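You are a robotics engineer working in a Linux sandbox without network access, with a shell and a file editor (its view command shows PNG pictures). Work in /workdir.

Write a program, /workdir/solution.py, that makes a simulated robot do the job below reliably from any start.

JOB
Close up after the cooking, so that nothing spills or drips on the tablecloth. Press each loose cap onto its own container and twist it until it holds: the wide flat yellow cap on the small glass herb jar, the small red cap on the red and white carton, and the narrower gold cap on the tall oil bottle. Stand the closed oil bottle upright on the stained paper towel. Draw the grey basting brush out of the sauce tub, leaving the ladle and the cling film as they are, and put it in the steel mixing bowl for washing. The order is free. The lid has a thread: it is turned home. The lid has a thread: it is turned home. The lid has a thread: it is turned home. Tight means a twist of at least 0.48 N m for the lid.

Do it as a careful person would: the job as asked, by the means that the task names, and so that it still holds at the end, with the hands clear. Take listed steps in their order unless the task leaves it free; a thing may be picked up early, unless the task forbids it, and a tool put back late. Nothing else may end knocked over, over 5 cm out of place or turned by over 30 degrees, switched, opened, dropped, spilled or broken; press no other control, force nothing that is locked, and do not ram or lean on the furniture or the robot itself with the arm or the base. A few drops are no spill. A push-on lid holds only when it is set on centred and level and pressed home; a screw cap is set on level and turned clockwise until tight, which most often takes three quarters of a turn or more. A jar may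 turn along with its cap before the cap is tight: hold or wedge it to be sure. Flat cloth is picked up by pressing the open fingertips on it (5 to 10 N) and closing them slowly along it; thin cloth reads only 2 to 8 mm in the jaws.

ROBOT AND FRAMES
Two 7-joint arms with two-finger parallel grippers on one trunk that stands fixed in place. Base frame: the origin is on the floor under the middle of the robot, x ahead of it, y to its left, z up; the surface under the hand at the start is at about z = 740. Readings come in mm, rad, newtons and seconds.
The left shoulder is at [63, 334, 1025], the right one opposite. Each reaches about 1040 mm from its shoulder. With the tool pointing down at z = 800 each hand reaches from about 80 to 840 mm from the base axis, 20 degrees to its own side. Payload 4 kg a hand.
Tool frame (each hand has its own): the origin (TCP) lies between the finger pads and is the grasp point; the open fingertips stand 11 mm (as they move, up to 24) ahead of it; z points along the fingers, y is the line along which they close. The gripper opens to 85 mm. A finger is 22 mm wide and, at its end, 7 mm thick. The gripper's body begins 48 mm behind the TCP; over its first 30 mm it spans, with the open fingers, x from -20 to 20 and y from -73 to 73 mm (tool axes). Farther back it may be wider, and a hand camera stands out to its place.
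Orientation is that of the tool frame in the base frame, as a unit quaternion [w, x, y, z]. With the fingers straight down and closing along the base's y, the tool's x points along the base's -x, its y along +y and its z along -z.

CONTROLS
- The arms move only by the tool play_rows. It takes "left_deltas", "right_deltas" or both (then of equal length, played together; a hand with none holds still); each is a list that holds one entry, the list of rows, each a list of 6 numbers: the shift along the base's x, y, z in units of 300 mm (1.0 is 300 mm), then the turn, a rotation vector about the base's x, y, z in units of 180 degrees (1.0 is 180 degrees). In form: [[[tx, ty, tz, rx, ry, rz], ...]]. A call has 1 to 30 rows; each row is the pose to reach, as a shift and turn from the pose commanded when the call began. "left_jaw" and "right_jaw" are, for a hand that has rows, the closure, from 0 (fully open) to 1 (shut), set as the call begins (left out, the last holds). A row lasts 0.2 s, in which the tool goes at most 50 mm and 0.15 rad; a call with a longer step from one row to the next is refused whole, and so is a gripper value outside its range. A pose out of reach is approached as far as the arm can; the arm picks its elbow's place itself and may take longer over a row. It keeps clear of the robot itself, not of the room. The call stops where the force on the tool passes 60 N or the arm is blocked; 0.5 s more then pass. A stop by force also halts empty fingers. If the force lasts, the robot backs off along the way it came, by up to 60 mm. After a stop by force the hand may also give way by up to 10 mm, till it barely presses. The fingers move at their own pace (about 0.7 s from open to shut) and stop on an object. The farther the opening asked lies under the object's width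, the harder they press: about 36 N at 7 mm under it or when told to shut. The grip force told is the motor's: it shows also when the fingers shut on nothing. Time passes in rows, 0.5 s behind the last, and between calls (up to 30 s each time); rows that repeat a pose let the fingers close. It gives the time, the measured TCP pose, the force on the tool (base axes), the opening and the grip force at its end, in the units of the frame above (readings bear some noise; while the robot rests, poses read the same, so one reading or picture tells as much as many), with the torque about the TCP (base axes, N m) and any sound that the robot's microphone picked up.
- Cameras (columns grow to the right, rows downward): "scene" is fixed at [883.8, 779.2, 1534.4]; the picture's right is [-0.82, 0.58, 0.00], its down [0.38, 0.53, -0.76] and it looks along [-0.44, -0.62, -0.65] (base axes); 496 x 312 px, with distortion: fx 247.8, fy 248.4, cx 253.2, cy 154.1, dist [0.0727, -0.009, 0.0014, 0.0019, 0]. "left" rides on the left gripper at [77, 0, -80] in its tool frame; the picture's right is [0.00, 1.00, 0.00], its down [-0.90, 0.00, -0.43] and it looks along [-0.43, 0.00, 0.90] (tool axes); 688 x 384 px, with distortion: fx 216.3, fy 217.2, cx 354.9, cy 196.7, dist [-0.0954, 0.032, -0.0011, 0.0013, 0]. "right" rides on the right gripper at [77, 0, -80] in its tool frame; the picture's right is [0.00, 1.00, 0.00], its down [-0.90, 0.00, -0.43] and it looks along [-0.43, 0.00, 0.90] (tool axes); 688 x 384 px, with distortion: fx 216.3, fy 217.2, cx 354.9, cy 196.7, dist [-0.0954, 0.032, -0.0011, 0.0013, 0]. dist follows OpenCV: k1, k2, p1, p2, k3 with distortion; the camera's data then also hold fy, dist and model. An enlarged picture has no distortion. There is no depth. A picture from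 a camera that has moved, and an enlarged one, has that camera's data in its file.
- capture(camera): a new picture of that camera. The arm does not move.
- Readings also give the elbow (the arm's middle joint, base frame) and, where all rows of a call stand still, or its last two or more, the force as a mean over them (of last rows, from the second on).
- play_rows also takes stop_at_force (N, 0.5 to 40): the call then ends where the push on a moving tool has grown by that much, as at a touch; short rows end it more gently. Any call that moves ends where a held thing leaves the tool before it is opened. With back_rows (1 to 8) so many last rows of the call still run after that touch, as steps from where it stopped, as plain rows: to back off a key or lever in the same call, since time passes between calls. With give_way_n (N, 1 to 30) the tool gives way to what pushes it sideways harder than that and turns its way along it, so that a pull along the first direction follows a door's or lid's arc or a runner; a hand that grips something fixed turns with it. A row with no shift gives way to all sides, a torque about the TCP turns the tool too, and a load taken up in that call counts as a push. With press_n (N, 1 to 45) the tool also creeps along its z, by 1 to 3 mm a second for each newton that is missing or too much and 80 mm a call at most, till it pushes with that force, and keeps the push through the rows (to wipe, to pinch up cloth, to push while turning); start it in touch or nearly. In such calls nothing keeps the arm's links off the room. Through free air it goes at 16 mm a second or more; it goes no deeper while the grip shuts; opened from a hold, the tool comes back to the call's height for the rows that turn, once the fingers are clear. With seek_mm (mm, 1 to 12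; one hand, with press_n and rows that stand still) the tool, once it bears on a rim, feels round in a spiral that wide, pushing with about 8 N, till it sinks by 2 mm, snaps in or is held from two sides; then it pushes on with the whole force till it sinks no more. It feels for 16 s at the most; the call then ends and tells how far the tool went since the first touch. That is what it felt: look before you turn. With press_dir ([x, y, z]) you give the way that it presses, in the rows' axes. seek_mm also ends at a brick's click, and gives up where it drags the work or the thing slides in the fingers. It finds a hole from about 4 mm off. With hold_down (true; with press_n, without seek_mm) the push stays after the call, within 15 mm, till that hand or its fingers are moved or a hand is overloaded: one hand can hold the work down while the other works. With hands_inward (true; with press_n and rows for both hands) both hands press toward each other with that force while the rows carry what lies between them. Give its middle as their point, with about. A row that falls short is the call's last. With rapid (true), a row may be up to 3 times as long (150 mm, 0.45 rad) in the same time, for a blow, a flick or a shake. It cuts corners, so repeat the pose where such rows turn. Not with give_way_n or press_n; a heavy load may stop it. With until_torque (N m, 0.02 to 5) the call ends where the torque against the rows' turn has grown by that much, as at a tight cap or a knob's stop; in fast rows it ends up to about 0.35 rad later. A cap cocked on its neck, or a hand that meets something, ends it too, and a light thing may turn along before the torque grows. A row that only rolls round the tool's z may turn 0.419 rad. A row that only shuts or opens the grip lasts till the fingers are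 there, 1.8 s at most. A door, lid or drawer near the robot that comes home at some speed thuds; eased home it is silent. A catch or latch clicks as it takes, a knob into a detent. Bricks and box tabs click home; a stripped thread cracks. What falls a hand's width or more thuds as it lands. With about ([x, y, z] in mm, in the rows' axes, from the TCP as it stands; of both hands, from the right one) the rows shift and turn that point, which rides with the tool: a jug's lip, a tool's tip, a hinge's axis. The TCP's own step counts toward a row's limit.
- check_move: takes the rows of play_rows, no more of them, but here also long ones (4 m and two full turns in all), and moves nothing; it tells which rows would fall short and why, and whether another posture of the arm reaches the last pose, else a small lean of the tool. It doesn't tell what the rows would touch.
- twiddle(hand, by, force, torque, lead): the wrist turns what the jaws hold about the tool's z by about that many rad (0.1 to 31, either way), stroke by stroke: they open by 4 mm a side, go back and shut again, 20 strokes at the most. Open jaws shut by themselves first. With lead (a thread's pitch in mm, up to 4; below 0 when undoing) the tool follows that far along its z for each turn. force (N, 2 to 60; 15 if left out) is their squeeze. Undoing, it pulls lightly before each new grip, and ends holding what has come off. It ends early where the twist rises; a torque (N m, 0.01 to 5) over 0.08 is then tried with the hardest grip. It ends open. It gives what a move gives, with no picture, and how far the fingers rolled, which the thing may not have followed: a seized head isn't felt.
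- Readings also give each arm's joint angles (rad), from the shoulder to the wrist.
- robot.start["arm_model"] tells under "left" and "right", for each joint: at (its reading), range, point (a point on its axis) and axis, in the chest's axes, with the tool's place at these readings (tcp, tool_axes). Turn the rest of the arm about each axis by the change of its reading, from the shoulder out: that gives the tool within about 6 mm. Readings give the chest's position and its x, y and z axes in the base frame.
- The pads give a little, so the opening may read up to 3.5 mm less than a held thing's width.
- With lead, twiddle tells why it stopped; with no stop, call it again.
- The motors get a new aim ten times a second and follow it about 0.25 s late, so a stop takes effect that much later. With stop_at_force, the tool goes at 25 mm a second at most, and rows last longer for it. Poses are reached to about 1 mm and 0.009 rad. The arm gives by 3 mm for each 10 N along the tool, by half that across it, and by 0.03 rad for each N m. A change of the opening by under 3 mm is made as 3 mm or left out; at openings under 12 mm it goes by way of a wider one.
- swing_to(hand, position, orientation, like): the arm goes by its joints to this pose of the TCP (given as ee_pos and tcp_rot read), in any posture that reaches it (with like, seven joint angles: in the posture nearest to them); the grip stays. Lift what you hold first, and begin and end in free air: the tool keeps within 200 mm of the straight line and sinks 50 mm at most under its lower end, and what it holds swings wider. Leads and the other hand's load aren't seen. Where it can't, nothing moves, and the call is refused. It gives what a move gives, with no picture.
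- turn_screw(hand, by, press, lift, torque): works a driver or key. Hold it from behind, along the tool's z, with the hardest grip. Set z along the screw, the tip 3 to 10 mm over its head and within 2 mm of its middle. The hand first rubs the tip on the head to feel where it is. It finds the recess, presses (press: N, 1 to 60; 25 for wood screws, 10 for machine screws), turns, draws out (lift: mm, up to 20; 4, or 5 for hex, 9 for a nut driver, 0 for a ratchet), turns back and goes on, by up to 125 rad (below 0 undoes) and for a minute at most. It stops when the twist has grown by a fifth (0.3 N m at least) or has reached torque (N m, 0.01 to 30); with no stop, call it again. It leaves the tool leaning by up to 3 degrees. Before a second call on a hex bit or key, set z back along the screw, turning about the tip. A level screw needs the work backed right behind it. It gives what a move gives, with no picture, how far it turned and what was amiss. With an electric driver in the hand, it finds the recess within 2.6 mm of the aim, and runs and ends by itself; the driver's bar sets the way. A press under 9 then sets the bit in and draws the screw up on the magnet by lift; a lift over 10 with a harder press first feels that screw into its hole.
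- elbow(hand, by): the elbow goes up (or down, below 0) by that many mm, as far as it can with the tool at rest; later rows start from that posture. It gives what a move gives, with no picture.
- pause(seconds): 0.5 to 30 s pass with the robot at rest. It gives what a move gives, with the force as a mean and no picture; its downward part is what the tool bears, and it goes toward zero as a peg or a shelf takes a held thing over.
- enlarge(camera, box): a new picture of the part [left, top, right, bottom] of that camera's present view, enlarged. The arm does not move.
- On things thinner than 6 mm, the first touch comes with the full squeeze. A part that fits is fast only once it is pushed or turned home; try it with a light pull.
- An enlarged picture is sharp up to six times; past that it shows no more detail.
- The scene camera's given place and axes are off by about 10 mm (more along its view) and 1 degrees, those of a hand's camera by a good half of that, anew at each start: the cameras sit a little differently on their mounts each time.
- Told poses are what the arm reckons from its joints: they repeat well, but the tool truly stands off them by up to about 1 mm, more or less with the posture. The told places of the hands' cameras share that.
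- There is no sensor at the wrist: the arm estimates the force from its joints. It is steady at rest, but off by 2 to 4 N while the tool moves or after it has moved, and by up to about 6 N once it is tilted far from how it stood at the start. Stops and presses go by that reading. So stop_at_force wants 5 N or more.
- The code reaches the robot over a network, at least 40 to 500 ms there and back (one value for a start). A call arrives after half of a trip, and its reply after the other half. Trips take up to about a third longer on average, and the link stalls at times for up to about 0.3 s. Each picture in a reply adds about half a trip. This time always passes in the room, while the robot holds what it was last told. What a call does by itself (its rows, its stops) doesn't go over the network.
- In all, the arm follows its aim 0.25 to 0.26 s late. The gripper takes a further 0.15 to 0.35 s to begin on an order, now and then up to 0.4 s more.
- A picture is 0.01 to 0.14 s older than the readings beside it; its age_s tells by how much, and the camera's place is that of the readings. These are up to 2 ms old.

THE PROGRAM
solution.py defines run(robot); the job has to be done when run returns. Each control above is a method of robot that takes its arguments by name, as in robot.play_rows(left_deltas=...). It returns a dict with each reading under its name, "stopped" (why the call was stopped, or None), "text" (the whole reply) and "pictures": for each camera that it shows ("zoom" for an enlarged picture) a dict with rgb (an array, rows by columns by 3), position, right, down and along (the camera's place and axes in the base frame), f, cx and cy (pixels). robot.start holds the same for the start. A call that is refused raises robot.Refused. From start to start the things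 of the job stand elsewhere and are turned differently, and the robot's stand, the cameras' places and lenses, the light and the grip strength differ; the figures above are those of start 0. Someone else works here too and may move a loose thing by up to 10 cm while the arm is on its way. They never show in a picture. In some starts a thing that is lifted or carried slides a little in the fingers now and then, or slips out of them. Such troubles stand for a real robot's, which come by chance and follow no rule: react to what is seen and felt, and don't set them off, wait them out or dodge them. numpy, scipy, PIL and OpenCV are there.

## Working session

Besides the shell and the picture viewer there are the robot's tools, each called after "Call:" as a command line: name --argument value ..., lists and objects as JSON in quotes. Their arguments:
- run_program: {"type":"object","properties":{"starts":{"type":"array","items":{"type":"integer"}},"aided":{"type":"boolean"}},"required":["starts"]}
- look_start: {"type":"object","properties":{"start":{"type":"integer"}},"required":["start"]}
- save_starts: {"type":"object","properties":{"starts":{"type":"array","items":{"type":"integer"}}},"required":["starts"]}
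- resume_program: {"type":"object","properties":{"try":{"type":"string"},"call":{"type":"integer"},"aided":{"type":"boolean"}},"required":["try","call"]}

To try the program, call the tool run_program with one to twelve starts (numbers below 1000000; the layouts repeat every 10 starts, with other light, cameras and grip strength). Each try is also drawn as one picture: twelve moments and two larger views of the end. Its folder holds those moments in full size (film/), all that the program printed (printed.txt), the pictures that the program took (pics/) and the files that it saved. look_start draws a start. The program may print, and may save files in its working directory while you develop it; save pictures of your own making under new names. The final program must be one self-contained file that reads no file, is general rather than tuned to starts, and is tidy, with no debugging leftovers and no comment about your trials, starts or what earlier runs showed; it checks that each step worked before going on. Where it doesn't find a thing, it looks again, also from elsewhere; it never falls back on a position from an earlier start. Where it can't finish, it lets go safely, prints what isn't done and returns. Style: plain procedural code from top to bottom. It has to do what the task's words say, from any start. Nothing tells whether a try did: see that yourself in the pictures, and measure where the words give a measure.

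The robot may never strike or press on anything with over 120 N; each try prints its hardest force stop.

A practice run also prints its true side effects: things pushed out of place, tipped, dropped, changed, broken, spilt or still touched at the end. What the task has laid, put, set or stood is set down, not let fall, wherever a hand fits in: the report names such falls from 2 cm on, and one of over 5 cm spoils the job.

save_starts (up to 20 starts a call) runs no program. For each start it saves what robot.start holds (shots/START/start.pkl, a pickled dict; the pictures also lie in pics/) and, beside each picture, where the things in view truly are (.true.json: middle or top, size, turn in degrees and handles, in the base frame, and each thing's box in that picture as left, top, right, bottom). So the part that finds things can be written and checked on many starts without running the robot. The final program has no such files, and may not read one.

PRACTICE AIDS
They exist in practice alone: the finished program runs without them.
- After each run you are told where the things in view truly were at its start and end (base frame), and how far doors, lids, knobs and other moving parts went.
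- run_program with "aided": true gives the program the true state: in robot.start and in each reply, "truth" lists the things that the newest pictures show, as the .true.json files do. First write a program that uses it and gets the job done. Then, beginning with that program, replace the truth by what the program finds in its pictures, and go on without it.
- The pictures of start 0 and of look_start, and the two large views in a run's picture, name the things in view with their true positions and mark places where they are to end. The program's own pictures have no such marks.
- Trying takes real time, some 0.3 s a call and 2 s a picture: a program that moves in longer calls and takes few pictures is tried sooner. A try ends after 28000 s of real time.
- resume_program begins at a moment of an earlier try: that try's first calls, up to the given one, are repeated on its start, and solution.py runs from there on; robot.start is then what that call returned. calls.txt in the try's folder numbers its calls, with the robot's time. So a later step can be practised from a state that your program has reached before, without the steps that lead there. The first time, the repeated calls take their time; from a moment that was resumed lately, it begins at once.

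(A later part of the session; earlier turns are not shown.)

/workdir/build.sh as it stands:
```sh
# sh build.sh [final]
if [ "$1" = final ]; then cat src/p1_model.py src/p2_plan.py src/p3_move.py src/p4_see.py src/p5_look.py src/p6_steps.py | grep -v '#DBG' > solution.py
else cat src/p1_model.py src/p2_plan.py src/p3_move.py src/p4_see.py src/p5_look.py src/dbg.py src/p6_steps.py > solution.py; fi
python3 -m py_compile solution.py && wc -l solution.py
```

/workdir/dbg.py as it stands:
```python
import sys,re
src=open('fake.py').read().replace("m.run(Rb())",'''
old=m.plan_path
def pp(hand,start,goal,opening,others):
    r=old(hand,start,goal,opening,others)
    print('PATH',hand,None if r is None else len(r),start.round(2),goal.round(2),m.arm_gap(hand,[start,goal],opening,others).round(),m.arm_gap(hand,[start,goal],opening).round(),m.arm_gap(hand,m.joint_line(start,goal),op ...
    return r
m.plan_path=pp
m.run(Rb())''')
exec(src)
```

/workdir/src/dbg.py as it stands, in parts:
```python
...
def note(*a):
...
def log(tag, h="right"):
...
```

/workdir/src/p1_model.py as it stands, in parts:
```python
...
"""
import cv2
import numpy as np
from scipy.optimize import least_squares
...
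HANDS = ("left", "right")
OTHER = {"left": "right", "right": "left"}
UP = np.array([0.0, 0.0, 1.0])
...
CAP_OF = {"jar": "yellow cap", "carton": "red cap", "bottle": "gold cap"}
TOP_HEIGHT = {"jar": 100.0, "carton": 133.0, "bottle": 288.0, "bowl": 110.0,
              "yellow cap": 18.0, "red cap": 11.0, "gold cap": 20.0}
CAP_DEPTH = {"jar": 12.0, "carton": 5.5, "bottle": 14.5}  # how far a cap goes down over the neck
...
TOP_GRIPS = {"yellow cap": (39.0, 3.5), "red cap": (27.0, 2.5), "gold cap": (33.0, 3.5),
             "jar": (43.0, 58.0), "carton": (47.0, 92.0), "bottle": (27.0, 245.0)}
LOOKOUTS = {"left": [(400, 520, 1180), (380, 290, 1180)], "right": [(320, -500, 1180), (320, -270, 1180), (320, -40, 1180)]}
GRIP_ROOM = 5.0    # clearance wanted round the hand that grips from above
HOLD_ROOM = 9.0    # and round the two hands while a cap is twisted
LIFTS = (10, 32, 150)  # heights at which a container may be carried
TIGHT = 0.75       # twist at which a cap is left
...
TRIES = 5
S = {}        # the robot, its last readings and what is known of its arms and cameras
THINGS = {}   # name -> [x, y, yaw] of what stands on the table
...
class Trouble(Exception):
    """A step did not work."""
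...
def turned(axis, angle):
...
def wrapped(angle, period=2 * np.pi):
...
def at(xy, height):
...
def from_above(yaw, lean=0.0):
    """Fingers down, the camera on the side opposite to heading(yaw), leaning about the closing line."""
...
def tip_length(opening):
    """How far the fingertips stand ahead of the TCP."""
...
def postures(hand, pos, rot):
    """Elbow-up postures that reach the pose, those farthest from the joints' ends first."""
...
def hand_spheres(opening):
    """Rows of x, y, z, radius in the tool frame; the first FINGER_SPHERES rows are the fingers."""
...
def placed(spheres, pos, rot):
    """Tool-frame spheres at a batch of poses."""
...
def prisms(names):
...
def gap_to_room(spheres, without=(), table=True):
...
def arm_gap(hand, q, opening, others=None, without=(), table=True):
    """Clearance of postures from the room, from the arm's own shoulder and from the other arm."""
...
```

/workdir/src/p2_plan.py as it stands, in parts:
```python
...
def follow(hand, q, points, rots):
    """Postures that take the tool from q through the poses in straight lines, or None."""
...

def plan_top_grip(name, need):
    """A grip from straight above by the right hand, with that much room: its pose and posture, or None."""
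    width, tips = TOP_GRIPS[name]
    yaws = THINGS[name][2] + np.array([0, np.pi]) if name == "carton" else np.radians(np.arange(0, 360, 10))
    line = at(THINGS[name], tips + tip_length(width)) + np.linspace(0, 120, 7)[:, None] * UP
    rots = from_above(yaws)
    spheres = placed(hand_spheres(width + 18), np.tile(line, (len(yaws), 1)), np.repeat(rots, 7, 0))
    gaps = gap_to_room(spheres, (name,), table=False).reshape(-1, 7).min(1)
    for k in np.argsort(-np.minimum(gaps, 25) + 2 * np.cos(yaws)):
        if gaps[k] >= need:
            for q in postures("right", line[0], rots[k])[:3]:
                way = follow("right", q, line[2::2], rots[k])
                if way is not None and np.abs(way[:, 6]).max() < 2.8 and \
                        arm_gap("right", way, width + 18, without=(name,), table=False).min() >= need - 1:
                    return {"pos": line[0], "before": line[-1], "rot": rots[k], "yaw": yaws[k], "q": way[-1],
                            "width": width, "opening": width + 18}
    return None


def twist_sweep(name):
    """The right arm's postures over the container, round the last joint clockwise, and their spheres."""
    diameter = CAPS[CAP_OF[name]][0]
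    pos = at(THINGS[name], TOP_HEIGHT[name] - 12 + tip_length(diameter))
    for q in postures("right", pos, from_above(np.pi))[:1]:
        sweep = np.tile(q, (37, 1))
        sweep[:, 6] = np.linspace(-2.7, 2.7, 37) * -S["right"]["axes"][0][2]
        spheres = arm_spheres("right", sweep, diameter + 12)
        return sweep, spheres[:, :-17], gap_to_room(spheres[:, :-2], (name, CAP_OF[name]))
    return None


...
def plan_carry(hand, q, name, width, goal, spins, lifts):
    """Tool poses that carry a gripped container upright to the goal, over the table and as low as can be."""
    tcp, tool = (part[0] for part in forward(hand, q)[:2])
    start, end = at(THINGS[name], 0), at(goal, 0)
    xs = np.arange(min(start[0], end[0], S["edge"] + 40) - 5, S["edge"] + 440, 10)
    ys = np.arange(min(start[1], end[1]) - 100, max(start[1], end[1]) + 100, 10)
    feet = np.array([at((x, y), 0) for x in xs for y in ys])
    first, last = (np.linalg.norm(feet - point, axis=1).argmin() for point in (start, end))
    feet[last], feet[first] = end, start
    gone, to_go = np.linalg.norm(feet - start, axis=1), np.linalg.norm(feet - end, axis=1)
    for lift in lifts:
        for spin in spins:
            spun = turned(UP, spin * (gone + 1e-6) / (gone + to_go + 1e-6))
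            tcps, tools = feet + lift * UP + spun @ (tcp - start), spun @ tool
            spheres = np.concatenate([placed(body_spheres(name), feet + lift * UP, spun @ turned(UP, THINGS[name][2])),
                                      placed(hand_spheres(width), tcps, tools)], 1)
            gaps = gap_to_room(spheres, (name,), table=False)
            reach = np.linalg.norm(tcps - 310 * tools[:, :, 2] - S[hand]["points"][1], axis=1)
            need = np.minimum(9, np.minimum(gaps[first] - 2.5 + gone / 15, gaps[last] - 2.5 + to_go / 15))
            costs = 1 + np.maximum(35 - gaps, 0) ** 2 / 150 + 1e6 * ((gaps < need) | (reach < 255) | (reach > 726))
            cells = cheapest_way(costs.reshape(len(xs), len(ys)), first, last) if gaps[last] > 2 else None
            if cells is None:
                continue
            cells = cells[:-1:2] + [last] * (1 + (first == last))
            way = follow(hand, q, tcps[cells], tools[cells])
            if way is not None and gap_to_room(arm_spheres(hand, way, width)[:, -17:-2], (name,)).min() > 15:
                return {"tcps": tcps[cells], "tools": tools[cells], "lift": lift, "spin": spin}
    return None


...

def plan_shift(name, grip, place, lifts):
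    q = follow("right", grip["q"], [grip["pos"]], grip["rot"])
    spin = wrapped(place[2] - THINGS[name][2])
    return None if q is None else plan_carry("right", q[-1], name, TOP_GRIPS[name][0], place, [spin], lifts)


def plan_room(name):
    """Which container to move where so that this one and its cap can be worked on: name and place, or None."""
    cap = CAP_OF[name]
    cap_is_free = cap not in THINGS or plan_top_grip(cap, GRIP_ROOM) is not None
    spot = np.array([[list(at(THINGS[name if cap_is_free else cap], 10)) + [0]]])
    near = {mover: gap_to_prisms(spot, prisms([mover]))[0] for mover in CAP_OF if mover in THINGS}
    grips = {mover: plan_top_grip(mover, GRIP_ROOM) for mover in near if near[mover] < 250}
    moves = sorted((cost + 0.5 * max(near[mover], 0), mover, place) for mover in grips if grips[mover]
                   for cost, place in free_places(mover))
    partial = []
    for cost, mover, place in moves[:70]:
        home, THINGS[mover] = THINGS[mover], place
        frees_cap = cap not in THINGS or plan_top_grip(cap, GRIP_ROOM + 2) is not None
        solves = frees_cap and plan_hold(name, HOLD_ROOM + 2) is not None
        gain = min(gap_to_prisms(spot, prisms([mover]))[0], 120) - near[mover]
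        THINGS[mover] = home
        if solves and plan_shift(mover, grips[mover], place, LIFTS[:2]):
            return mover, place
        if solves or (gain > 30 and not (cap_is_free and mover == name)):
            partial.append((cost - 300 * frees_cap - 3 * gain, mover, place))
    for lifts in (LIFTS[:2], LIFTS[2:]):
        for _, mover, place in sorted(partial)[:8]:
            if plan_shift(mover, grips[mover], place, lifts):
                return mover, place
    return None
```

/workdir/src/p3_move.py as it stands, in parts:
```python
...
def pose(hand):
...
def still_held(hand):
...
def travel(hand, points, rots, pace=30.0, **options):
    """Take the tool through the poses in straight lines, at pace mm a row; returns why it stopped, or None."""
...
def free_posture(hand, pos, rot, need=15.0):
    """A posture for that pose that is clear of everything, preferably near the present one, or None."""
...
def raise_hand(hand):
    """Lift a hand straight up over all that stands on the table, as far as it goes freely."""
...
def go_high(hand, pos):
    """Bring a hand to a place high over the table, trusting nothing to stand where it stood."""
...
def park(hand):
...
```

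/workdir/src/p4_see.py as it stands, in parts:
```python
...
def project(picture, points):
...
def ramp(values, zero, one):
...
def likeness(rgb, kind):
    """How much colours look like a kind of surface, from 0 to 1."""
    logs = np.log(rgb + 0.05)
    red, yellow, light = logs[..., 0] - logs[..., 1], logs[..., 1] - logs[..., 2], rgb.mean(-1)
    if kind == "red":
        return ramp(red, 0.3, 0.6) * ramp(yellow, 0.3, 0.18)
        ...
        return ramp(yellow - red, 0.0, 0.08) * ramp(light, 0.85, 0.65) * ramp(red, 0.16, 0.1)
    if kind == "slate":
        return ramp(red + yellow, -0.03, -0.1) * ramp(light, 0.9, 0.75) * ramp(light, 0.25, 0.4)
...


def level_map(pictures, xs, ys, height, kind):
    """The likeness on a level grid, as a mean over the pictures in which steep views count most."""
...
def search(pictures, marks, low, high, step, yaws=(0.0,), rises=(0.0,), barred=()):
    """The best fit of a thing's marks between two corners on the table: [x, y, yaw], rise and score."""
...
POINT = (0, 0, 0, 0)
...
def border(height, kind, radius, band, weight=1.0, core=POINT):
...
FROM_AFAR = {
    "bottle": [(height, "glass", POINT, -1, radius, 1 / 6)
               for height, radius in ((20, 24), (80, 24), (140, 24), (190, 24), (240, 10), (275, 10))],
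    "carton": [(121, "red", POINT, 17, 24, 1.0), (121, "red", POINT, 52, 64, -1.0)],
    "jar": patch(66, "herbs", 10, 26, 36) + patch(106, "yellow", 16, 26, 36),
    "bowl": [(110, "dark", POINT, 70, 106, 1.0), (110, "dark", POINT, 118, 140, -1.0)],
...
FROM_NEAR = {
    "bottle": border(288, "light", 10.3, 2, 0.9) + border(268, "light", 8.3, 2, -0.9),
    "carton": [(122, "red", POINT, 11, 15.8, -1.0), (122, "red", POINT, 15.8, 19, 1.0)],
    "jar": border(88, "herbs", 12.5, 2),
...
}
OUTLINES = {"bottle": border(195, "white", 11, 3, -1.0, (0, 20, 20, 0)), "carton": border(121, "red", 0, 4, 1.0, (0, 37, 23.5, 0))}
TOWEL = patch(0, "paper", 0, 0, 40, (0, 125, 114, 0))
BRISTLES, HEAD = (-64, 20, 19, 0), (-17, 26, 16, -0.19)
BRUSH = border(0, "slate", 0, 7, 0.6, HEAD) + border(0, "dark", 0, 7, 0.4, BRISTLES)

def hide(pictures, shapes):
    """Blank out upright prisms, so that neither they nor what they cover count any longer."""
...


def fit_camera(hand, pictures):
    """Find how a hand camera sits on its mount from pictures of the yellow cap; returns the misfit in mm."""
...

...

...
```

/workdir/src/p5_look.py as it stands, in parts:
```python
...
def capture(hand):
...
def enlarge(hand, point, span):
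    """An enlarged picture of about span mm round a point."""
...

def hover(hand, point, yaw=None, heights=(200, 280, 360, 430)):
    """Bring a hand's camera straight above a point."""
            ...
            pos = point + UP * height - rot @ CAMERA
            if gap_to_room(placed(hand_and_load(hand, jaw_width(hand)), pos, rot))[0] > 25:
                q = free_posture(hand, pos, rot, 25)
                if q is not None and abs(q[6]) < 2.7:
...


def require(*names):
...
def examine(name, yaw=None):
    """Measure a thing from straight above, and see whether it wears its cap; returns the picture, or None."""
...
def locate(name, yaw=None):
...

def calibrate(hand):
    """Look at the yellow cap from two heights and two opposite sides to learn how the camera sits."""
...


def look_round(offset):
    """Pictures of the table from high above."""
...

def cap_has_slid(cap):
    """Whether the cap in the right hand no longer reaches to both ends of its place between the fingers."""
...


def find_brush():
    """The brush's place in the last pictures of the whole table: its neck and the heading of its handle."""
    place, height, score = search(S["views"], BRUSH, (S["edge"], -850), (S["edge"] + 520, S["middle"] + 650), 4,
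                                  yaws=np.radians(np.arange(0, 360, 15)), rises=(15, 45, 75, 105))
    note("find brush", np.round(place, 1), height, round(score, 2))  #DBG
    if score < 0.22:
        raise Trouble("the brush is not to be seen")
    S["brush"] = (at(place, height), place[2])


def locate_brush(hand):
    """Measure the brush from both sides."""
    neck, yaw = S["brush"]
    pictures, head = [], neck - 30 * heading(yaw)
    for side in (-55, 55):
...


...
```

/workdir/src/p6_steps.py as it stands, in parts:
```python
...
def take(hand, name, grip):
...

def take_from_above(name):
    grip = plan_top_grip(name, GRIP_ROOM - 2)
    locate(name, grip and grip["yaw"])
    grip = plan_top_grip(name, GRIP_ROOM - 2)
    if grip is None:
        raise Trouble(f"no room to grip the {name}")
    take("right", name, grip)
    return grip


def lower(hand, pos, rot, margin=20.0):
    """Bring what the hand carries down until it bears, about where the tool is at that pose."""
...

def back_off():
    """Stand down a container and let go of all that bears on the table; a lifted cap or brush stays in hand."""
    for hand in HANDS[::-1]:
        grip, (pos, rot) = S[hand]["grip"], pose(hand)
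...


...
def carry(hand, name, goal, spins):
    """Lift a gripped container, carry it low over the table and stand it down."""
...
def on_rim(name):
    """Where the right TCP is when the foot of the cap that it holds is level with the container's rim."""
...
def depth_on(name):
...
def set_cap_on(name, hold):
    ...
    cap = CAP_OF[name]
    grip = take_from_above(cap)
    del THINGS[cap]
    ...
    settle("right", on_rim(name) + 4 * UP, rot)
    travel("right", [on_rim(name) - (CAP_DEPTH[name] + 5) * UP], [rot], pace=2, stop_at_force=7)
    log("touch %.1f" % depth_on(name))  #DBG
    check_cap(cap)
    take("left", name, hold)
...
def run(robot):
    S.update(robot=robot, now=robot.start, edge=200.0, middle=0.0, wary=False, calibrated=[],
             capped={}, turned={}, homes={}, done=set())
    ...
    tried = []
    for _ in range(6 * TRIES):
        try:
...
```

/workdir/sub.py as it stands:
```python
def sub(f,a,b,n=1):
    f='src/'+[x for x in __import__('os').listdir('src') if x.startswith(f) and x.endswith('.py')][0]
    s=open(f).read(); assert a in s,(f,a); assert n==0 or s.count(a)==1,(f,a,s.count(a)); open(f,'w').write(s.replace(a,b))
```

```bash
cd /workdir && ls runs/016_start40 | grep -v pkl; grep -nE "^ *[0-9]+" runs/016_start40/calls.txt | awk '$0 ~ / 12[5-6][0-9]\.| 129[6-9]\.| 130[0-9]\./' | cut -c1-200 | head -30; grep -E "^(12[4-6]|129|130)[0-9]*\.[0-9] " runs/016_start40/notes.txt | cut -c1-150; head -16 runs/016_start40/notes.txt | cut -c1-120; grep " find " runs/016_start40/notes.txt | head -12
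```

```text
calls.txt
film
film.png
notes.txt
pics
printed.txt
solution.py
642:642 1250.0 s enlarge
643:643 1251.8 s play_rows
644:644 1253.6 s play_rows
645:645 1255.0 s play_rows
646:646 1258.0 s play_rows
647:647 1259.1 s play_rows
648:648 1260.1 s play_rows
649:649 1261.1 s play_rows
650:650 1262.8 s play_rows
651:651 1264.3 s play_rows
652:652 1266.2 s play_rows
653:653 1267.9 s play_rows
668:668 1296.2 s enlarge
669:669 1297.6 s play_rows
670:670 1299.4 s play_rows
671:671 1300.9 s play_rows
672:672 1303.8 s play_rows
673:673 1304.9 s play_rows
674:674 1305.9 s play_rows
675:675 1307.5 s play_rows
676:676 1308.6 s play_rows
125.5 #26   off None [ 0.66 -0.05  0.49  0.01  0.17 -0.   -0.19]
130.9 #27   off None [ 0.17 -0.    0.17  0.01  0.   -0.    0.  ]
130.9 #28 go right [ 300. -385. 1150.] glide
1242.8 #149   off None [-0.59  0.04 -0.66 -0.02  0.07  0.02 -0.07]
1245.5 #150 towel 216.0 [351. 234.   0.] 0.27
1245.5 #150 find bottle [356. 254.   0.] 0.56
1245.5 #150 find carton [ 437. -194.    0.] 0.8
1245.5 #150 find jar [ 247. -146.    0.] 0.84
1245.5 #150 find bowl [ 316. -491.    0.] 0.83
1245.5 #150 STEP the carton is not back in its place
1245.5 #150 go right [ 426. -269.  993.] glide
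1249.7 #150   off None [ 0.08 -0.    0.1   0.01 -0.02 -0.    0.02]
1249.7 #151 examine carton [ 438.1 -193.2    0. ] [0.16, 0.99]
1251.8 #151 go right [ 438. -193.  974.] glide
1253.6 #151   off None [ 0.14 -0.    0.18  0.   -0.06  0.    0.06]
1262.8 #151 took carton r [437.9, -193.0, 853.9] F [-1.5, -0.5, -0.2] Tz 0.14 0.0 w 46.3 21.3  
1262.8 #151 TROUBLE no way to carry the carton
1267.9 #151 go left [ 380.  290. 1180.] glide
1291.8 #156 towel 216.0 [351. 234.   0.] 0.27
1291.8 #156 find bottle [355. 253.   0.] 0.56
1291.8 #156 find carton [ 437. -194.    0.] 0.8
1291.8 #156 find jar [ 247. -151.    0.] 0.9
1291.8 #156 find bowl [ 316. -492.    0.] 0.83
1291.8 #156 STEP the carton is not back in its place
1291.8 #156 go right [ 426. -269.  993.] glide
1295.9 #156   off None [-0.15  0.02 -0.19 -0.01  0.05  0.01 -0.05]
1295.9 #157 examine carton [ 438.1 -193.3    0. ] [0.16, 1.0]
1297.6 #157 go right [ 438. -193.  974.] glide
1299.4 #157   off None [-0.24  0.03 -0.32 -0.01  0.12  0.01 -0.12]
1307.5 #157 took carton r [438.2, -193.6, 853.9] F [-2.0, -0.5, 1.2] Tz 0.11 -0.03 w 46.1 20.9  
1308.6 #157 lifted carton 10 r [438.1, -192.8, 862.9] F [-0.5, 0.2, -5.0] Tz -0.07 -0.02 w 46.1 20.6  
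0.0 #0 go left [ 380.  290. 1180.] glide
6.9 #0   off None [ 0.32 -0.01  0.23  0.01  0.07  0.01 -0.08]
6.9 #1 go left [ 400.  520. 1180.] glide
10.1 #1   off None [ 0.87 -0.03  0.84  0.02  0.04 -0.   -0.03]
13.4 #2 go right [ 320. -500. 1180.] glide
21.0 #2   off None [ 1.08 -0.16  0.69  0.02  0.32 -0.01 -0.38]
24.7 #3 go right [ 320. -270. 1180.] glide
27.9 #3   off None [-0.81 -0.07 -0.42 -0.01 -0.27  0.03  0.38]
30.9 #4 go right [ 320.  -40. 1180.] glide
34.1 #4   off None [-0.59  0.04 -0.66 -0.02  0.06  0.02 -0.06]
36.7 #5 towel 220.0 [351. 223.   0.] 0.46
36.7 #5 find bottle [ 340. -280.    0.] 0.76
36.7 #5 go right [ 263. -280. 1148.] glide
40.0 #5   off None [ 0.61 -0.05  0.39  0.01  0.11  0.01 -0.22]
42.6 #6 examine bottle [ 334.5 -286.9    0. ] [0.56, 0.11]
42.6 #6 go right [ 258. -287. 1148.] glide
36.7 #5 find bottle [ 340. -280.    0.] 0.76
44.6 #7 find carton [ 418. -218.    0.] 0.54
48.3 #8 find jar [ 244. -155.    0.] 0.77
53.3 #10 find bowl [ 318. -485.    0.] 0.72
61.5 #11 find bowl [ 342. -494.    0.] 0.37
63.4 #12 find bowl [ 296. -475.    0.] 0.35
65.4 #13 find yellow cap [329.  14.   0.] 0.54
77.5 #15 find gold cap [ 331. -200.    0.] 0.79
81.3 #16 find red cap [330. -84.   0.] 0.84
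104.4 #22 find bowl [ 325. -481.    0.] 0.54
110.0 #23 find bowl [ 322. -511.    0.] 0.31
112.0 #24 find bowl [ 338. -455.    0.] 0.25
```

```bash
cd /workdir && cat tplan.py; cat layouts.py | head -60
```

```text
import sys,os,time,pickle
os.system('cat src/p1_model.py src/p2_plan.py > m.py')
import m,numpy as np
from layouts import *
m.load_arms(pickle.load(open('shots/0/start.pkl','rb')))
NEED=10
for i in range(int(sys.argv[1]),int(sys.argv[2])):
    m.THINGS.clear(); m.THINGS.update(layout(i)); m.S['edge']=m.THINGS['towel'][0]-143; m.S['middle']=m.THINGS['towel'][1]-238; out=f'{i}: '; t=time.time()
    todo=['jar','carton','bottle']; moves=0
    while todo:
        for n in todo:
            if n=='bottle' and len(todo)>1: continue
            g,h=m.plan_top_grip(m.CAP_OF[n],m.GRIP_ROOM),m.plan_hold(n,m.HOLD_ROOM)
            if g and h: break
        else:
            n=todo[0]; r=m.plan_room(n); moves+=1
            if r is None or moves>5: out+=f'| {n} STUCK'; break
            out+=f"| for {n} ({bool(m.plan_top_grip(m.CAP_OF[n],m.GRIP_ROOM))}) MOVE {r[0]} {np.round(np.subtract(r[1],m.THINGS[r[0]]),1)} "; m.THINGS[r[0]]=r[1]; continue
        z=h['rot'][:,2]
        out+=f"| {n} az{np.degrees(np.arctan2(z[1],z[0])):.0f} dip{np.degrees(np.arcsin(-z[2])):.0f} {'up' if h['rot'][2,0]>0 else 'dn'} z{h['pos'][2]-740:.0f} w{h['width']:.0f} st{h['twist']['stroke']:.1f} "
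        todo.remove(n); del m.THINGS[m.CAP_OF[n]]
        if n=='bottle':
            q=m.follow('left',h['q'],[h['pos']],h['rot'])[-1]; az=np.arctan2(z[1],z[0])
            c=m.plan_carry('left',q,'bottle',62,m.THINGS['towel'],[np.radians(a)-az for a in (-90,-110,-130)],(8,32,150))
            out+='carry '+(f"{c['lift']} {np.degrees(c['spin']):.0f}" if c else 'NONE')
    print(out,'%.0fs'%(time.time()-t),flush=True)
import numpy as np
SH=[(0,0),(100,-50),(50,50),(0,-50),(50,50),(0,0),(0,0),(100,0),(50,50),(50,0)]
LAY=[((337,-285,-173),(419,-215,0),(244,-149),(313,-490)),((508,-356,-141),(519,-216,-134),(368,-206),(419,-608)),((441,-223,-81),(373,-86,-9),(316,14),(357,-475)),((268,-439,-24),(390,-132,-89),(248,-180),(348,-651)),((370,-230,86),(308,-64,167),(444,-62),(392,-478)),((286,-297,-30),(404,-38,-120),(248,-51),(315,-559)),((334,-276,14),(271,-173,-79),(388,-91),(353,-538)),((526,-240,-84),(349,-287,-158),(530,-122),(428,-612)),((435,-233,-164),(460,-90,0),(319,-84),(385,-477)),((377,-314,20),(460,-140,0),(378,-140),(397,-516))]
def base(dx,dy): return {'yellow cap':[330+dx,20+dy,0],'red cap':[330+dx,-80+dy,0],'gold cap':[330+dx,-200+dy,0],'towel':[358+dx,238+dy,0]}
def layout(i):
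    if i<10:
        b,c,j,w=LAY[i]; T=base(*SH[i])
        T.update(bottle=[b[0],b[1],np.radians(b[2])],carton=[c[0],c[1],np.radians(c[2])],jar=[*j,0],bowl=[*w,0]); return T
    import m
    rg=np.random.default_rng(i); dx,dy=rg.choice([0,50,100]),rg.choice([-50,0,50])
    while True:
        T=base(dx,dy); ok=True
        for n,xr,yr,r in (('bowl',(300,350),(-600,-490),115),('bottle',(265,430),(-390,-240),38),('carton',(248,420),(-290,-30),0),('jar',(244,430),(-200,-30),22)):
            p=[rg.uniform(*xr)+dx,rg.uniform(*yr)+dy,rg.uniform(-3.14,3.14)]
            sp=[[p[0],p[1],745,r]] if r else [[p[0]+k*15*np.cos(p[2]),p[1]+k*15*np.sin(p[2]),745,25] for k in(-1,1)]
            sh=[tuple(T[k])+m.SHAPES[k][0][:3]+(500,) for k in T if k in m.SHAPES]
            if m.gap_to_prisms(np.array([sp],float),sh)[0]<16: ok=False;break
            T[n]=p
        if ok: return T
```

```bash
cd /workdir && grep -h twist runs/016_start4?/notes.txt | cut -c1-140 | awk '{print $1,$4,$6,$8,$(NF>24?0:1)==0?"":"", ($0 ~ /stopped/ ? "STOP":"")}' | awk '{printf "%s/%s/%s%s  ", $2,$3,$4,($0 ~ /STOP/?"*":""); if (NR%8==0) print ""}'; cat runs/016_start4?/printed.txt
```

```text
1.50/12.3/0.07  3.15/12.9/0.01  4.44/12.6/-0.45*  4.47/12.6/0.38  4.52/12.8/0.62  4.58/12.8/0.74  4.64/12.9/0.83  1.34/5.4/0.05  
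3.00/6.5/0.00  4.53/6.4/-0.09*  4.57/6.4/0.39  4.62/5.3/0.40  4.67/5.3/0.44  4.73/5.3/0.48  4.79/5.4/0.61  4.84/5.3/1.07  
2.40/15.0/0.02  4.39/15.3/-0.26*  4.42/15.3/0.40  4.48/15.5/0.43  4.55/15.6/0.54  4.60/15.6/0.64  4.66/15.6/0.61  4.72/15.6/0.53  
4.76/14.1/0.56  4.82/14.1/0.63  4.88/14.2/0.79  1.64/12.1/0.06  3.29/12.1/0.01  4.39/12.8/-0.54*  4.42/12.7/0.55  4.47/12.8/0.62  
4.54/12.8/0.72  4.59/12.8/0.82  1.04/5.1/0.10  2.24/5.7/0.09  3.43/6.7/-0.04  4.60/5.8/-0.08*  4.64/5.1/0.47  4.71/5.1/0.43  
4.76/5.2/0.64  4.81/5.3/0.83  2.40/15.6/0.21  4.32/16.5/-0.09*  4.37/16.6/0.48  4.42/16.6/0.44  4.48/16.6/0.56  4.54/16.9/0.49  
4.60/17.0/0.63  4.67/17.0/0.47  4.72/17.0/0.53  4.76/14.6/0.67  4.81/14.7/0.73  4.87/14.7/0.78  Looking again: the right hand has no place to look at [326.  18. 758.] from.
Looking again: the bowl is not to be seen.
Looking again: right hand: stopped in row 19 (right hand): the held thing left the tool; the commanded pose is now the measured one.
The cap of the jar is tight: 0.83 N m after 4.6 rad.
The cap of the carton is tight: 1.07 N m after 4.8 rad.
Looking again: the bottle is no longer where it was.
Looking again: the gold cap has slipped in the fingers.
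The cap of the bottle is tight: 0.79 N m after 4.9 rad.
Looking again: no way to carry the carton.
Done.
Looking again: the right hand has no place to look at [375.  76. 758.] from.
The cap of the jar is tight: 0.82 N m after 4.6 rad.
The cap of the carton is tight: 0.83 N m after 4.8 rad.
The cap of the bottle is tight: 0.78 N m after 4.9 rad.
Done.
```

```bash
cd /workdir && cp -r src old/src_016 && cat > /tmp/e1.py <<'E'
from sub import sub
# --- bottle mouth
sub('p4','''    "bottle": border(288, "light", 10.3, 2, 0.9) + border(268, "light", 8.3, 2, -0.9),
''','''    "bottle": border(268, "bore", 8.3, 3, 0.6) + border(288, "light", 10.3, 2, 0.5)
    + [(195, "glass", POINT, 20, 29, 0.4), (195, "glass", POINT, -1, 9, -0.4)],
''')
sub('p4','''    if kind == "slate":''','''    if kind == "bore":
        return ramp(light, 0.38, 0.24) * ramp(red, 0.0, 0.04) * ramp(red, 0.22, 0.15) * ramp(yellow, 0.26, 0.18)
    if kind == "slate":''')
sub('p4','''OUTLINES = {"bottle": border(195, "white", 11, 3, -1.0, (0, 20, 20, 0)), "carton": border(121, "red", 0, 4, 1.0, (0, 37, 23.5, 0))}''',
'''OUTLINES = {"bottle": border(195, "white", 11, 3, -1.0, (0, 20, 20, 0)),
            "carton": border(121, "red", 0, 4, 1.0, (0, 37, 23.5, 0))}''')
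# --- grips that suit the carry
s=open('src/p2_plan.py').read()
a=s.index('def plan_top_grip'); b=s.index('def twist_sweep')
s=s[:a]+'''def top_grips(name, need):
    """Grips from straight above by the right hand that have that much room, the best first."""
    width, tips = TOP_GRIPS[name]
    yaws = THINGS[name][2] + np.array([0, np.pi]) if name == "carton" else np.radians(np.arange(0, 360, 10))
    line = at(THINGS[name], tips + tip_length(width)) + np.linspace(0, 120, 7)[:, None] * UP
    rots = from_above(yaws)
    spheres = placed(hand_spheres(width + 18), np.tile(line, (len(yaws), 1)), np.repeat(rots, 7, 0))
    gaps = gap_to_room(spheres, (name,), table=False).reshape(-1, 7).min(1)
    for k in np.argsort(-np.minimum(gaps, 25) + 2 * np.cos(yaws)):
        for q in postures("right", line[0], rots[k])[:3] if gaps[k] >= need else ():
            way = follow("right", q, line[2::2], rots[k])
            if way is not None and np.abs(way[:, 6]).max() < 2.8 and \\
                    arm_gap("right", way, width + 18, without=(name,), table=False).min() >= need - 1:
                yield {"pos": line[0], "before": line[-1], "rot": rots[k], "yaw": yaws[k], "q": way[-1],
                       "q there": q, "width": width, "opening": width + 18}
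                break


def plan_top_grip(name, need):
    return next(top_grips(name, need), None)


'''+s[b:]
a=s.index('def plan_shift'); b=s.index('def plan_room')
s=s[:a]+'''def plan_shift(name, place, need, lifts):
    """A grip from above with which the right hand can carry a container to the place, or None."""
    spin = wrapped(place[2] - THINGS[name][2]) if name == "carton" else 0.0
    for grip in islice(top_grips(name, need), 0, 9, 1 if name == "carton" else 3):
        route = plan_carry("right", grip["q there"], name, grip["width"], place, [spin], lifts)
        if route is not None and np.abs(route["way"][:, 6]).max() < 2.6:
            return dict(grip, spin=spin)
    return None


'''+s[b:]
s=s.replace('''return {"tcps": tcps[cells], "tools": tools[cells], "lift": lift, "spin": spin}''','''return {"tcps": tcps[cells], "tools": tools[cells], "way": way, "lift": lift, "spin": spin}''')
s=s.replace('''    grips = {mover: plan_top_grip(mover, GRIP_ROOM) for mover in near if near[mover] < 250}
    moves = sorted((cost + 0.5 * max(near[mover], 0), mover, place) for mover in grips if grips[mover]
''','''    movers = [mover for mover in near if near[mover] < 250 and plan_top_grip(mover, GRIP_ROOM)]
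    moves = sorted((cost + 0.5 * max(near[mover], 0), mover, place) for mover in movers
''')
s=s.replace('plan_shift(mover, grips[mover], place, LIFTS[:2])','plan_shift(mover, place, GRIP_ROOM, LIFTS[:2])').replace('plan_shift(mover, grips[mover], place, lifts)','plan_shift(mover, place, GRIP_ROOM, lifts)')
open('src/p2_plan.py','w').write(s)
sub('p1','import cv2\n','from itertools import islice\n\nimport cv2\n')
sub('p1','''LOOKOUTS = {"left": [(400, 520, 1180), (380, 290, 1180)], "right": [(320, -500, 1180), (320, -270, 1180), (320, -40, 1180)]}
''','''LOOKOUTS = {"left": [(400, 520, 1180), (380, 290, 1180)],
            "right": [(320, -500, 1180), (320, -270, 1180), (320, -40, 1180)]}
LOOKOUT_SHIFTS = ((0, 0, 0), (130, 115, 0), (-20, -115, -30))
''')
sub('p6','''def take_from_above(name):
    grip = plan_top_grip(name, GRIP_ROOM - 2)
    locate(name, grip and grip["yaw"])
    grip = plan_top_grip(name, GRIP_ROOM - 2)
    if grip is None:
        raise Trouble(f"no room to grip the {name}")
    take("right", name, grip)
    return grip
''','''def take_from_above(name, plan):
    """Plan a grip, measure the thing with the hand turned as for that grip, plan again and take it."""
    grip = plan()
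    locate(name, grip and grip["yaw"])
    grip = plan()
    if grip is None:
        raise Trouble(f"no room to take the {name}")
    take("right", name, grip)
    return grip
''')
sub('p6','''    take_from_above(name)
    carry("right", name, place, [wrapped(place[2] - THINGS[name][2], np.pi) if name == "carton" else 0.0])
''','''    grip = take_from_above(name, lambda: plan_shift(name, place, GRIP_ROOM - 2, LIFTS[:2])
                           or plan_shift(name, place, GRIP_ROOM - 2, LIFTS[2:]))
    carry("right", name, place, [grip["spin"]])
''')
sub('p6','grip = take_from_above(cap)','grip = take_from_above(cap, lambda: plan_top_grip(cap, GRIP_ROOM - 2))')
sub('p6','''    travel("right", [on_rim(name) - (CAP_DEPTH[name] + 5) * UP], [rot], pace=2, stop_at_force=7)
    log("touch %.1f" % depth_on(name))  #DBG
''','''    if not travel("right", [on_rim(name) - (CAP_DEPTH[name] + 9) * UP], [rot], pace=2, stop_at_force=7):
        raise Trouble(f"the {name} is not under its cap")
    log("touch %.1f" % depth_on(name))  #DBG
''')
sub('p6','''            back_off()
            survey()
''','''            if not S["calibrated"]:
                calibrate_cameras(LOOKOUT_SHIFTS[attempt % len(LOOKOUT_SHIFTS)])
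            back_off()
            survey()
''')
sub('p6','for _ in range(6 * TRIES):','for attempt in range(6 * TRIES):')
sub('p6','wary=False, calibrated=[],','wary=False, calibrated=False,')
# --- looking
s=open('src/p5_look.py').read()
a=s.index('def calibrate(hand)'); b=s.index('def cap_has_slid')
s=s[:a]+'''def look_round(shift):
    """Pictures of the table from high above."""
    pictures = []
    for hand in HANDS:
        raise_hand(hand)
    for hand in HANDS:
        places = LOOKOUTS[hand]
        if hand == "left" or pose(hand)[0][1] > places[1][1]:
            places = places[::-1]
        for place in places:
            go_high(hand, np.add(place, shift))
            pictures.append(capture(hand))
    return pictures


def find_towel(pictures):
    place, _, score = search(pictures, TOWEL, (S["edge"] + 40, -200), (S["edge"] + 280, 500), 4)
    note("towel", S["edge"], np.round(place), round(score, 2))  #DBG
    if score > 0.2:
        THINGS["towel"] = place
    require("towel")


def find_table(pictures):
    """The table's near edge, and by the towel where along the table the dishes stand."""
    xs = np.arange(100, 500, 2.0)
    white = np.median(level_map(pictures, xs, np.arange(-700, 300, 10.0), 0, "white"), axis=1)
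    S["edge"] = xs[np.argmax(np.cumsum(0.5 - white))]
    find_towel(pictures)
    S["middle"] = THINGS["towel"][1] - 238


def sight(name, pictures, barred=()):
    """The likeliest place of a thing in pictures from high above, or None."""
    low, high = (S["edge"] - 10, -850), (S["edge"] + 340, S["middle"] + (100 if name == "bowl" else 380))
    place, _, score = search(pictures, FROM_AFAR[name], low, high, 4, barred=barred)
    note("find", name, np.round(place), round(score, 2))  #DBG
    return place if score > 0.2 else None


def calibrate(hand):
    """Look at the yellow cap from two heights and two opposite sides to learn how a camera sits."""
    park(OTHER[hand])
    aim, pictures = at(THINGS["yellow cap"], TOP_HEIGHT["yellow cap"]), []
    for height, yaw in ((400, -1.57), (200, -1.57), (200, 1.57), (400, 1.57)):
        hover(hand, aim, yaw, (height, height + 60, height + 160), 40)
        pictures.append(enlarge(hand, aim, 120))
    misfit = fit_camera(hand, pictures)
    note("calibrated", hand, S[hand]["camera"].round(3), round(misfit, 2))  #DBG
    if not misfit < 0.9:
        S[hand]["camera"] = np.zeros(6)
        raise Trouble(f"the pictures of the {hand} camera do not agree")


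def calibrate_cameras(shift):
    """Find the things roughly, calibrate both hand cameras and then measure the table."""
    views = pictures = look_round(shift)
    find_table(pictures)
    for name in FROM_AFAR:
        place = sight(name, pictures)
        if place is not None:
            THINGS[name] = place
        pictures = blanked(pictures, prisms([name]))
    require("bottle", "yellow cap")
    for hand in HANDS:
        calibrate(hand)
    THINGS.clear()
    find_table(views)
    S["calibrated"] = True


def find(name, pictures):
    """Search the pictures for a thing, and look closely at any likely place where it was not known to be."""
    known, barred = THINGS.pop(name, None), []
    while name not in THINGS and len(barred) < 3:
        place = sight(name, pictures, barred)
        if place is None:
            return
        if known is not None and np.hypot(place[0] - known[0], place[1] - known[1]) < 15:
            THINGS[name] = known
            return
        THINGS[name] = place[:2] + [0.0 if known is None else known[2]]
        if examine(name) is None:
            barred.append(THINGS.pop(name))


def is_loose(name):
    """Whether a thing should be on the table, being neither in hand nor on its container."""
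    in_hand = still_held("right") and S["right"]["grip"]["name"] == name
    return not in_hand and not any(cap == name and S["capped"].get(container) for container, cap in CAP_OF.items())


def survey():
    """Bring all that is known of the table up to date, looking from further places for what is missing."""
    missing = list(FROM_AFAR)
    for shift in LOOKOUT_SHIFTS:
        pictures = look_round(shift)
        find_towel(pictures)
        for name in FROM_AFAR:
            if not is_loose(name):
                THINGS.pop(name, None)
            elif name in missing:
                find(name, pictures)
            pictures = blanked(pictures, prisms([name]))
        S["views"] = pictures
        for container, cap in CAP_OF.items():
            if container in THINGS and cap not in THINGS and is_loose(cap):
                examine(container)
        missing = [name for name in FROM_AFAR if name not in THINGS and is_loose(name)]
        if not missing:
            return


'''+s[b:]
a=s.index('def find_brush'); b=s.index('def locate_brush')
s=s[:a]+'''def find_brush():
    """Find the brush's neck and the heading of its handle in pictures of the whole table."""
    for shift in LOOKOUT_SHIFTS:
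        place, height, score = search(look_round(shift) if any(shift) else S["views"], BRUSH, (S["edge"], -850),
                                      (S["edge"] + 520, S["middle"] + 650), 4,
                                      yaws=np.radians(np.arange(0, 360, 15)), rises=(15, 45, 75, 105))
        note("find brush", np.round(place, 1), height, round(score, 2))  #DBG
        if score > 0.22:
            S["brush"] = (at(place, height), place[2])
            return
    raise Trouble("the brush is not to be seen")


'''+s[b:]
s=s.replace('''heights=(200, 280, 360, 430)):''','''heights=(200, 280, 360, 430), room=25):''').replace('''pos, rot))[0] > 25:
                q = free_posture(hand, pos, rot, 25)''','''pos, rot))[0] > room:
                q = free_posture(hand, pos, rot, room)''')
open('src/p5_look.py','w').write(s)
s=open('src/p4_see.py').read()
a=s.index('def hide'); b=s.index('def fit_camera')
s=s[:a]+'''def blanked(pictures, shapes):
    """The pictures with upright prisms blanked out, so that neither they nor what they cover count."""
    angles = np.linspace(0, 2 * np.pi, 16, endpoint=False) + 0.01
    circle = np.c_[np.cos(angles), np.sin(angles)]
    pictures = [dict(picture, rgb=picture["rgb"].copy()) for picture in pictures]
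    for picture in pictures:
        for x, y, yaw, long, wide, corner, height in shapes:
            plan = np.sign(circle) * (long - corner, wide - corner) + circle * (corner + 4)
            plan = plan @ turned(UP, yaw)[:2, :2].T + (x, y)
            corners = project(picture, [at(point, z) for point in plan for z in (0, height)])
            cv2.fillConvexPoly(picture["rgb"], cv2.convexHull(corners.astype(np.int32)), (np.nan,) * 3)
    return pictures


'''+s[b:]
open('src/p4_see.py','w').write(s)
E
python3 /tmp/e1.py 2>&1 || PYTHONPATH=. python3 /tmp/e1.py; sh build.sh; python3 lint.py | grep -E "undefined|^unused \{|long"
```

```text
1592 solution.py
long lines [291, 336, 425, 1183, 1188, 1485, 1497]
```

```bash
cd /workdir && cat > /tmp/e2.py <<'E'
from sub import sub
sub('p3','''    S["now"] = {**S["now"], **reply}
''','''    S["now"] = {**S["now"], **reply}
    heard(reply)  #DBG
''')
E
PYTHONPATH=. python3 /tmp/e2.py; cat >> src/dbg.py <<'E'
def heard(r):
    S["calls"] = S.get("calls", 0) + 1
    ex = [l for l in r['text'].split('\n') if any(w in l.lower() for w in ('sound', 'heard', 'thud', 'click', 'crack', 'left the tool'))]
    if ex: note("HEARD call", S["calls"], ex)
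E
sed -i 's/f"#{S.get(.n., 0)}"/f"#{S.get('"'n'"', 0)}c{S.get('"'calls'"', 0)}"/' src/dbg.py; cat src/dbg.py | head -8 | tail -3; sh build.sh; export OMP_NUM_THREADS=1; sed -i "s/^m.load_arms.*/m.S['wary']=False; &/" tplan.py; timeout 500 python3 tplan.py 0 10
```

```text
    pickle.dump({"pic": p, "pose": {h: pose(h) for h in HANDS}, "things": dict(THINGS), "w": {h: jaw_width(h) for h in HANDS}, "cam": {h: (S[h]["camera"], S[h].get("cast")) for h in HANDS}}, open(f"d{S['n']:03d}_{tag}.pkl", "wb"))
def note(*a):
    with open("notes.txt", "a") as f: print(S["now"]["time_s"], f"#{S.get('n', 0)}c{S.get('calls', 0)}", *a, file=f)
1597 solution.py
0: | jar az-105 dip17 up z47 w43 st1.6 | carton az-90 dip29 dn z70 w75 st1.6 | for bottle (False) MOVE bottle [ 80. -60.   0.] | bottle az-83 dip17 up z177 w62 st1.8 carry 8 -7 2s
1: | jar az-90 dip17 up z47 w43 st1.2 | carton az-44 dip6 up z70 w75 st2.4 | bottle az-51 dip17 up z177 w62 st1.9 carry 32 -39 1s
2: | jar az-105 dip17 up z47 w43 st1.6 | for carton (False) MOVE carton [100. -20.   0.] | carton az-99 dip29 dn z90 w75 st1.2 | bottle az-81 dip17 up z177 w62 st1.8 carry 8 -9 1s
3: | jar az-105 dip17 up z47 w43 st1.6 | for carton (False) MOVE carton [20. 40.  0.] | carton az-89 dip29 dn z73 w47 st1.2 | bottle az-114 dip17 up z177 w62 st1.8 carry 8 24 2s
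4: | jar az-90 dip17 up z47 w43 st1.2 | for carton (False) MOVE carton [  0. 140.   0.] | carton az-103 dip17 dn z90 w75 st1.9 | for bottle (False) MOVE bottle [  0. -40.   0.] | bottle az-94 dip17 up z177 w62 st1.8 carry 8 4 2s
5: | jar az-105 dip17 up z47 w43 st1.6 | for carton (False) MOVE carton [-40.  140.    0.3] | carton az-100 dip29 dn z73 w47 st1.2 | bottle az-120 dip17 up z177 w62 st1.8 carry 8 10 3s
6: | jar az-90 dip17 up z47 w43 st1.1 | for carton (True) MOVE carton [  0.  220.   -0.4] | carton az-100 dip29 dn z73 w47 st1.1 | for bottle (False) MOVE bottle [  0. -60.   0.] | bottle az-76 dip17 up z177 w62 st1.8 carry 8 -54 18s
7: | jar az-75 dip17 up z47 w43 st1.6 | carton az-68 dip6 up z70 w75 st1.9 | bottle az-84 dip17 up z177 w62 st1.8 carry 8 -6 1s
8: | jar az-90 dip17 up z47 w43 st1.1 | carton az-90 dip29 dn z70 w75 st0.9 | bottle az-74 dip17 up z177 w62 st1.8 carry 32 -16 1s
9: | for jar (True) MOVE jar [-60.  40.   0.] | jar az-90 dip17 up z47 w43 st1.1 | carton az-90 dip29 dn z70 w75 st0.9 | bottle az-70 dip17 up z177 w62 st1.8 carry 32 -20 4s
```

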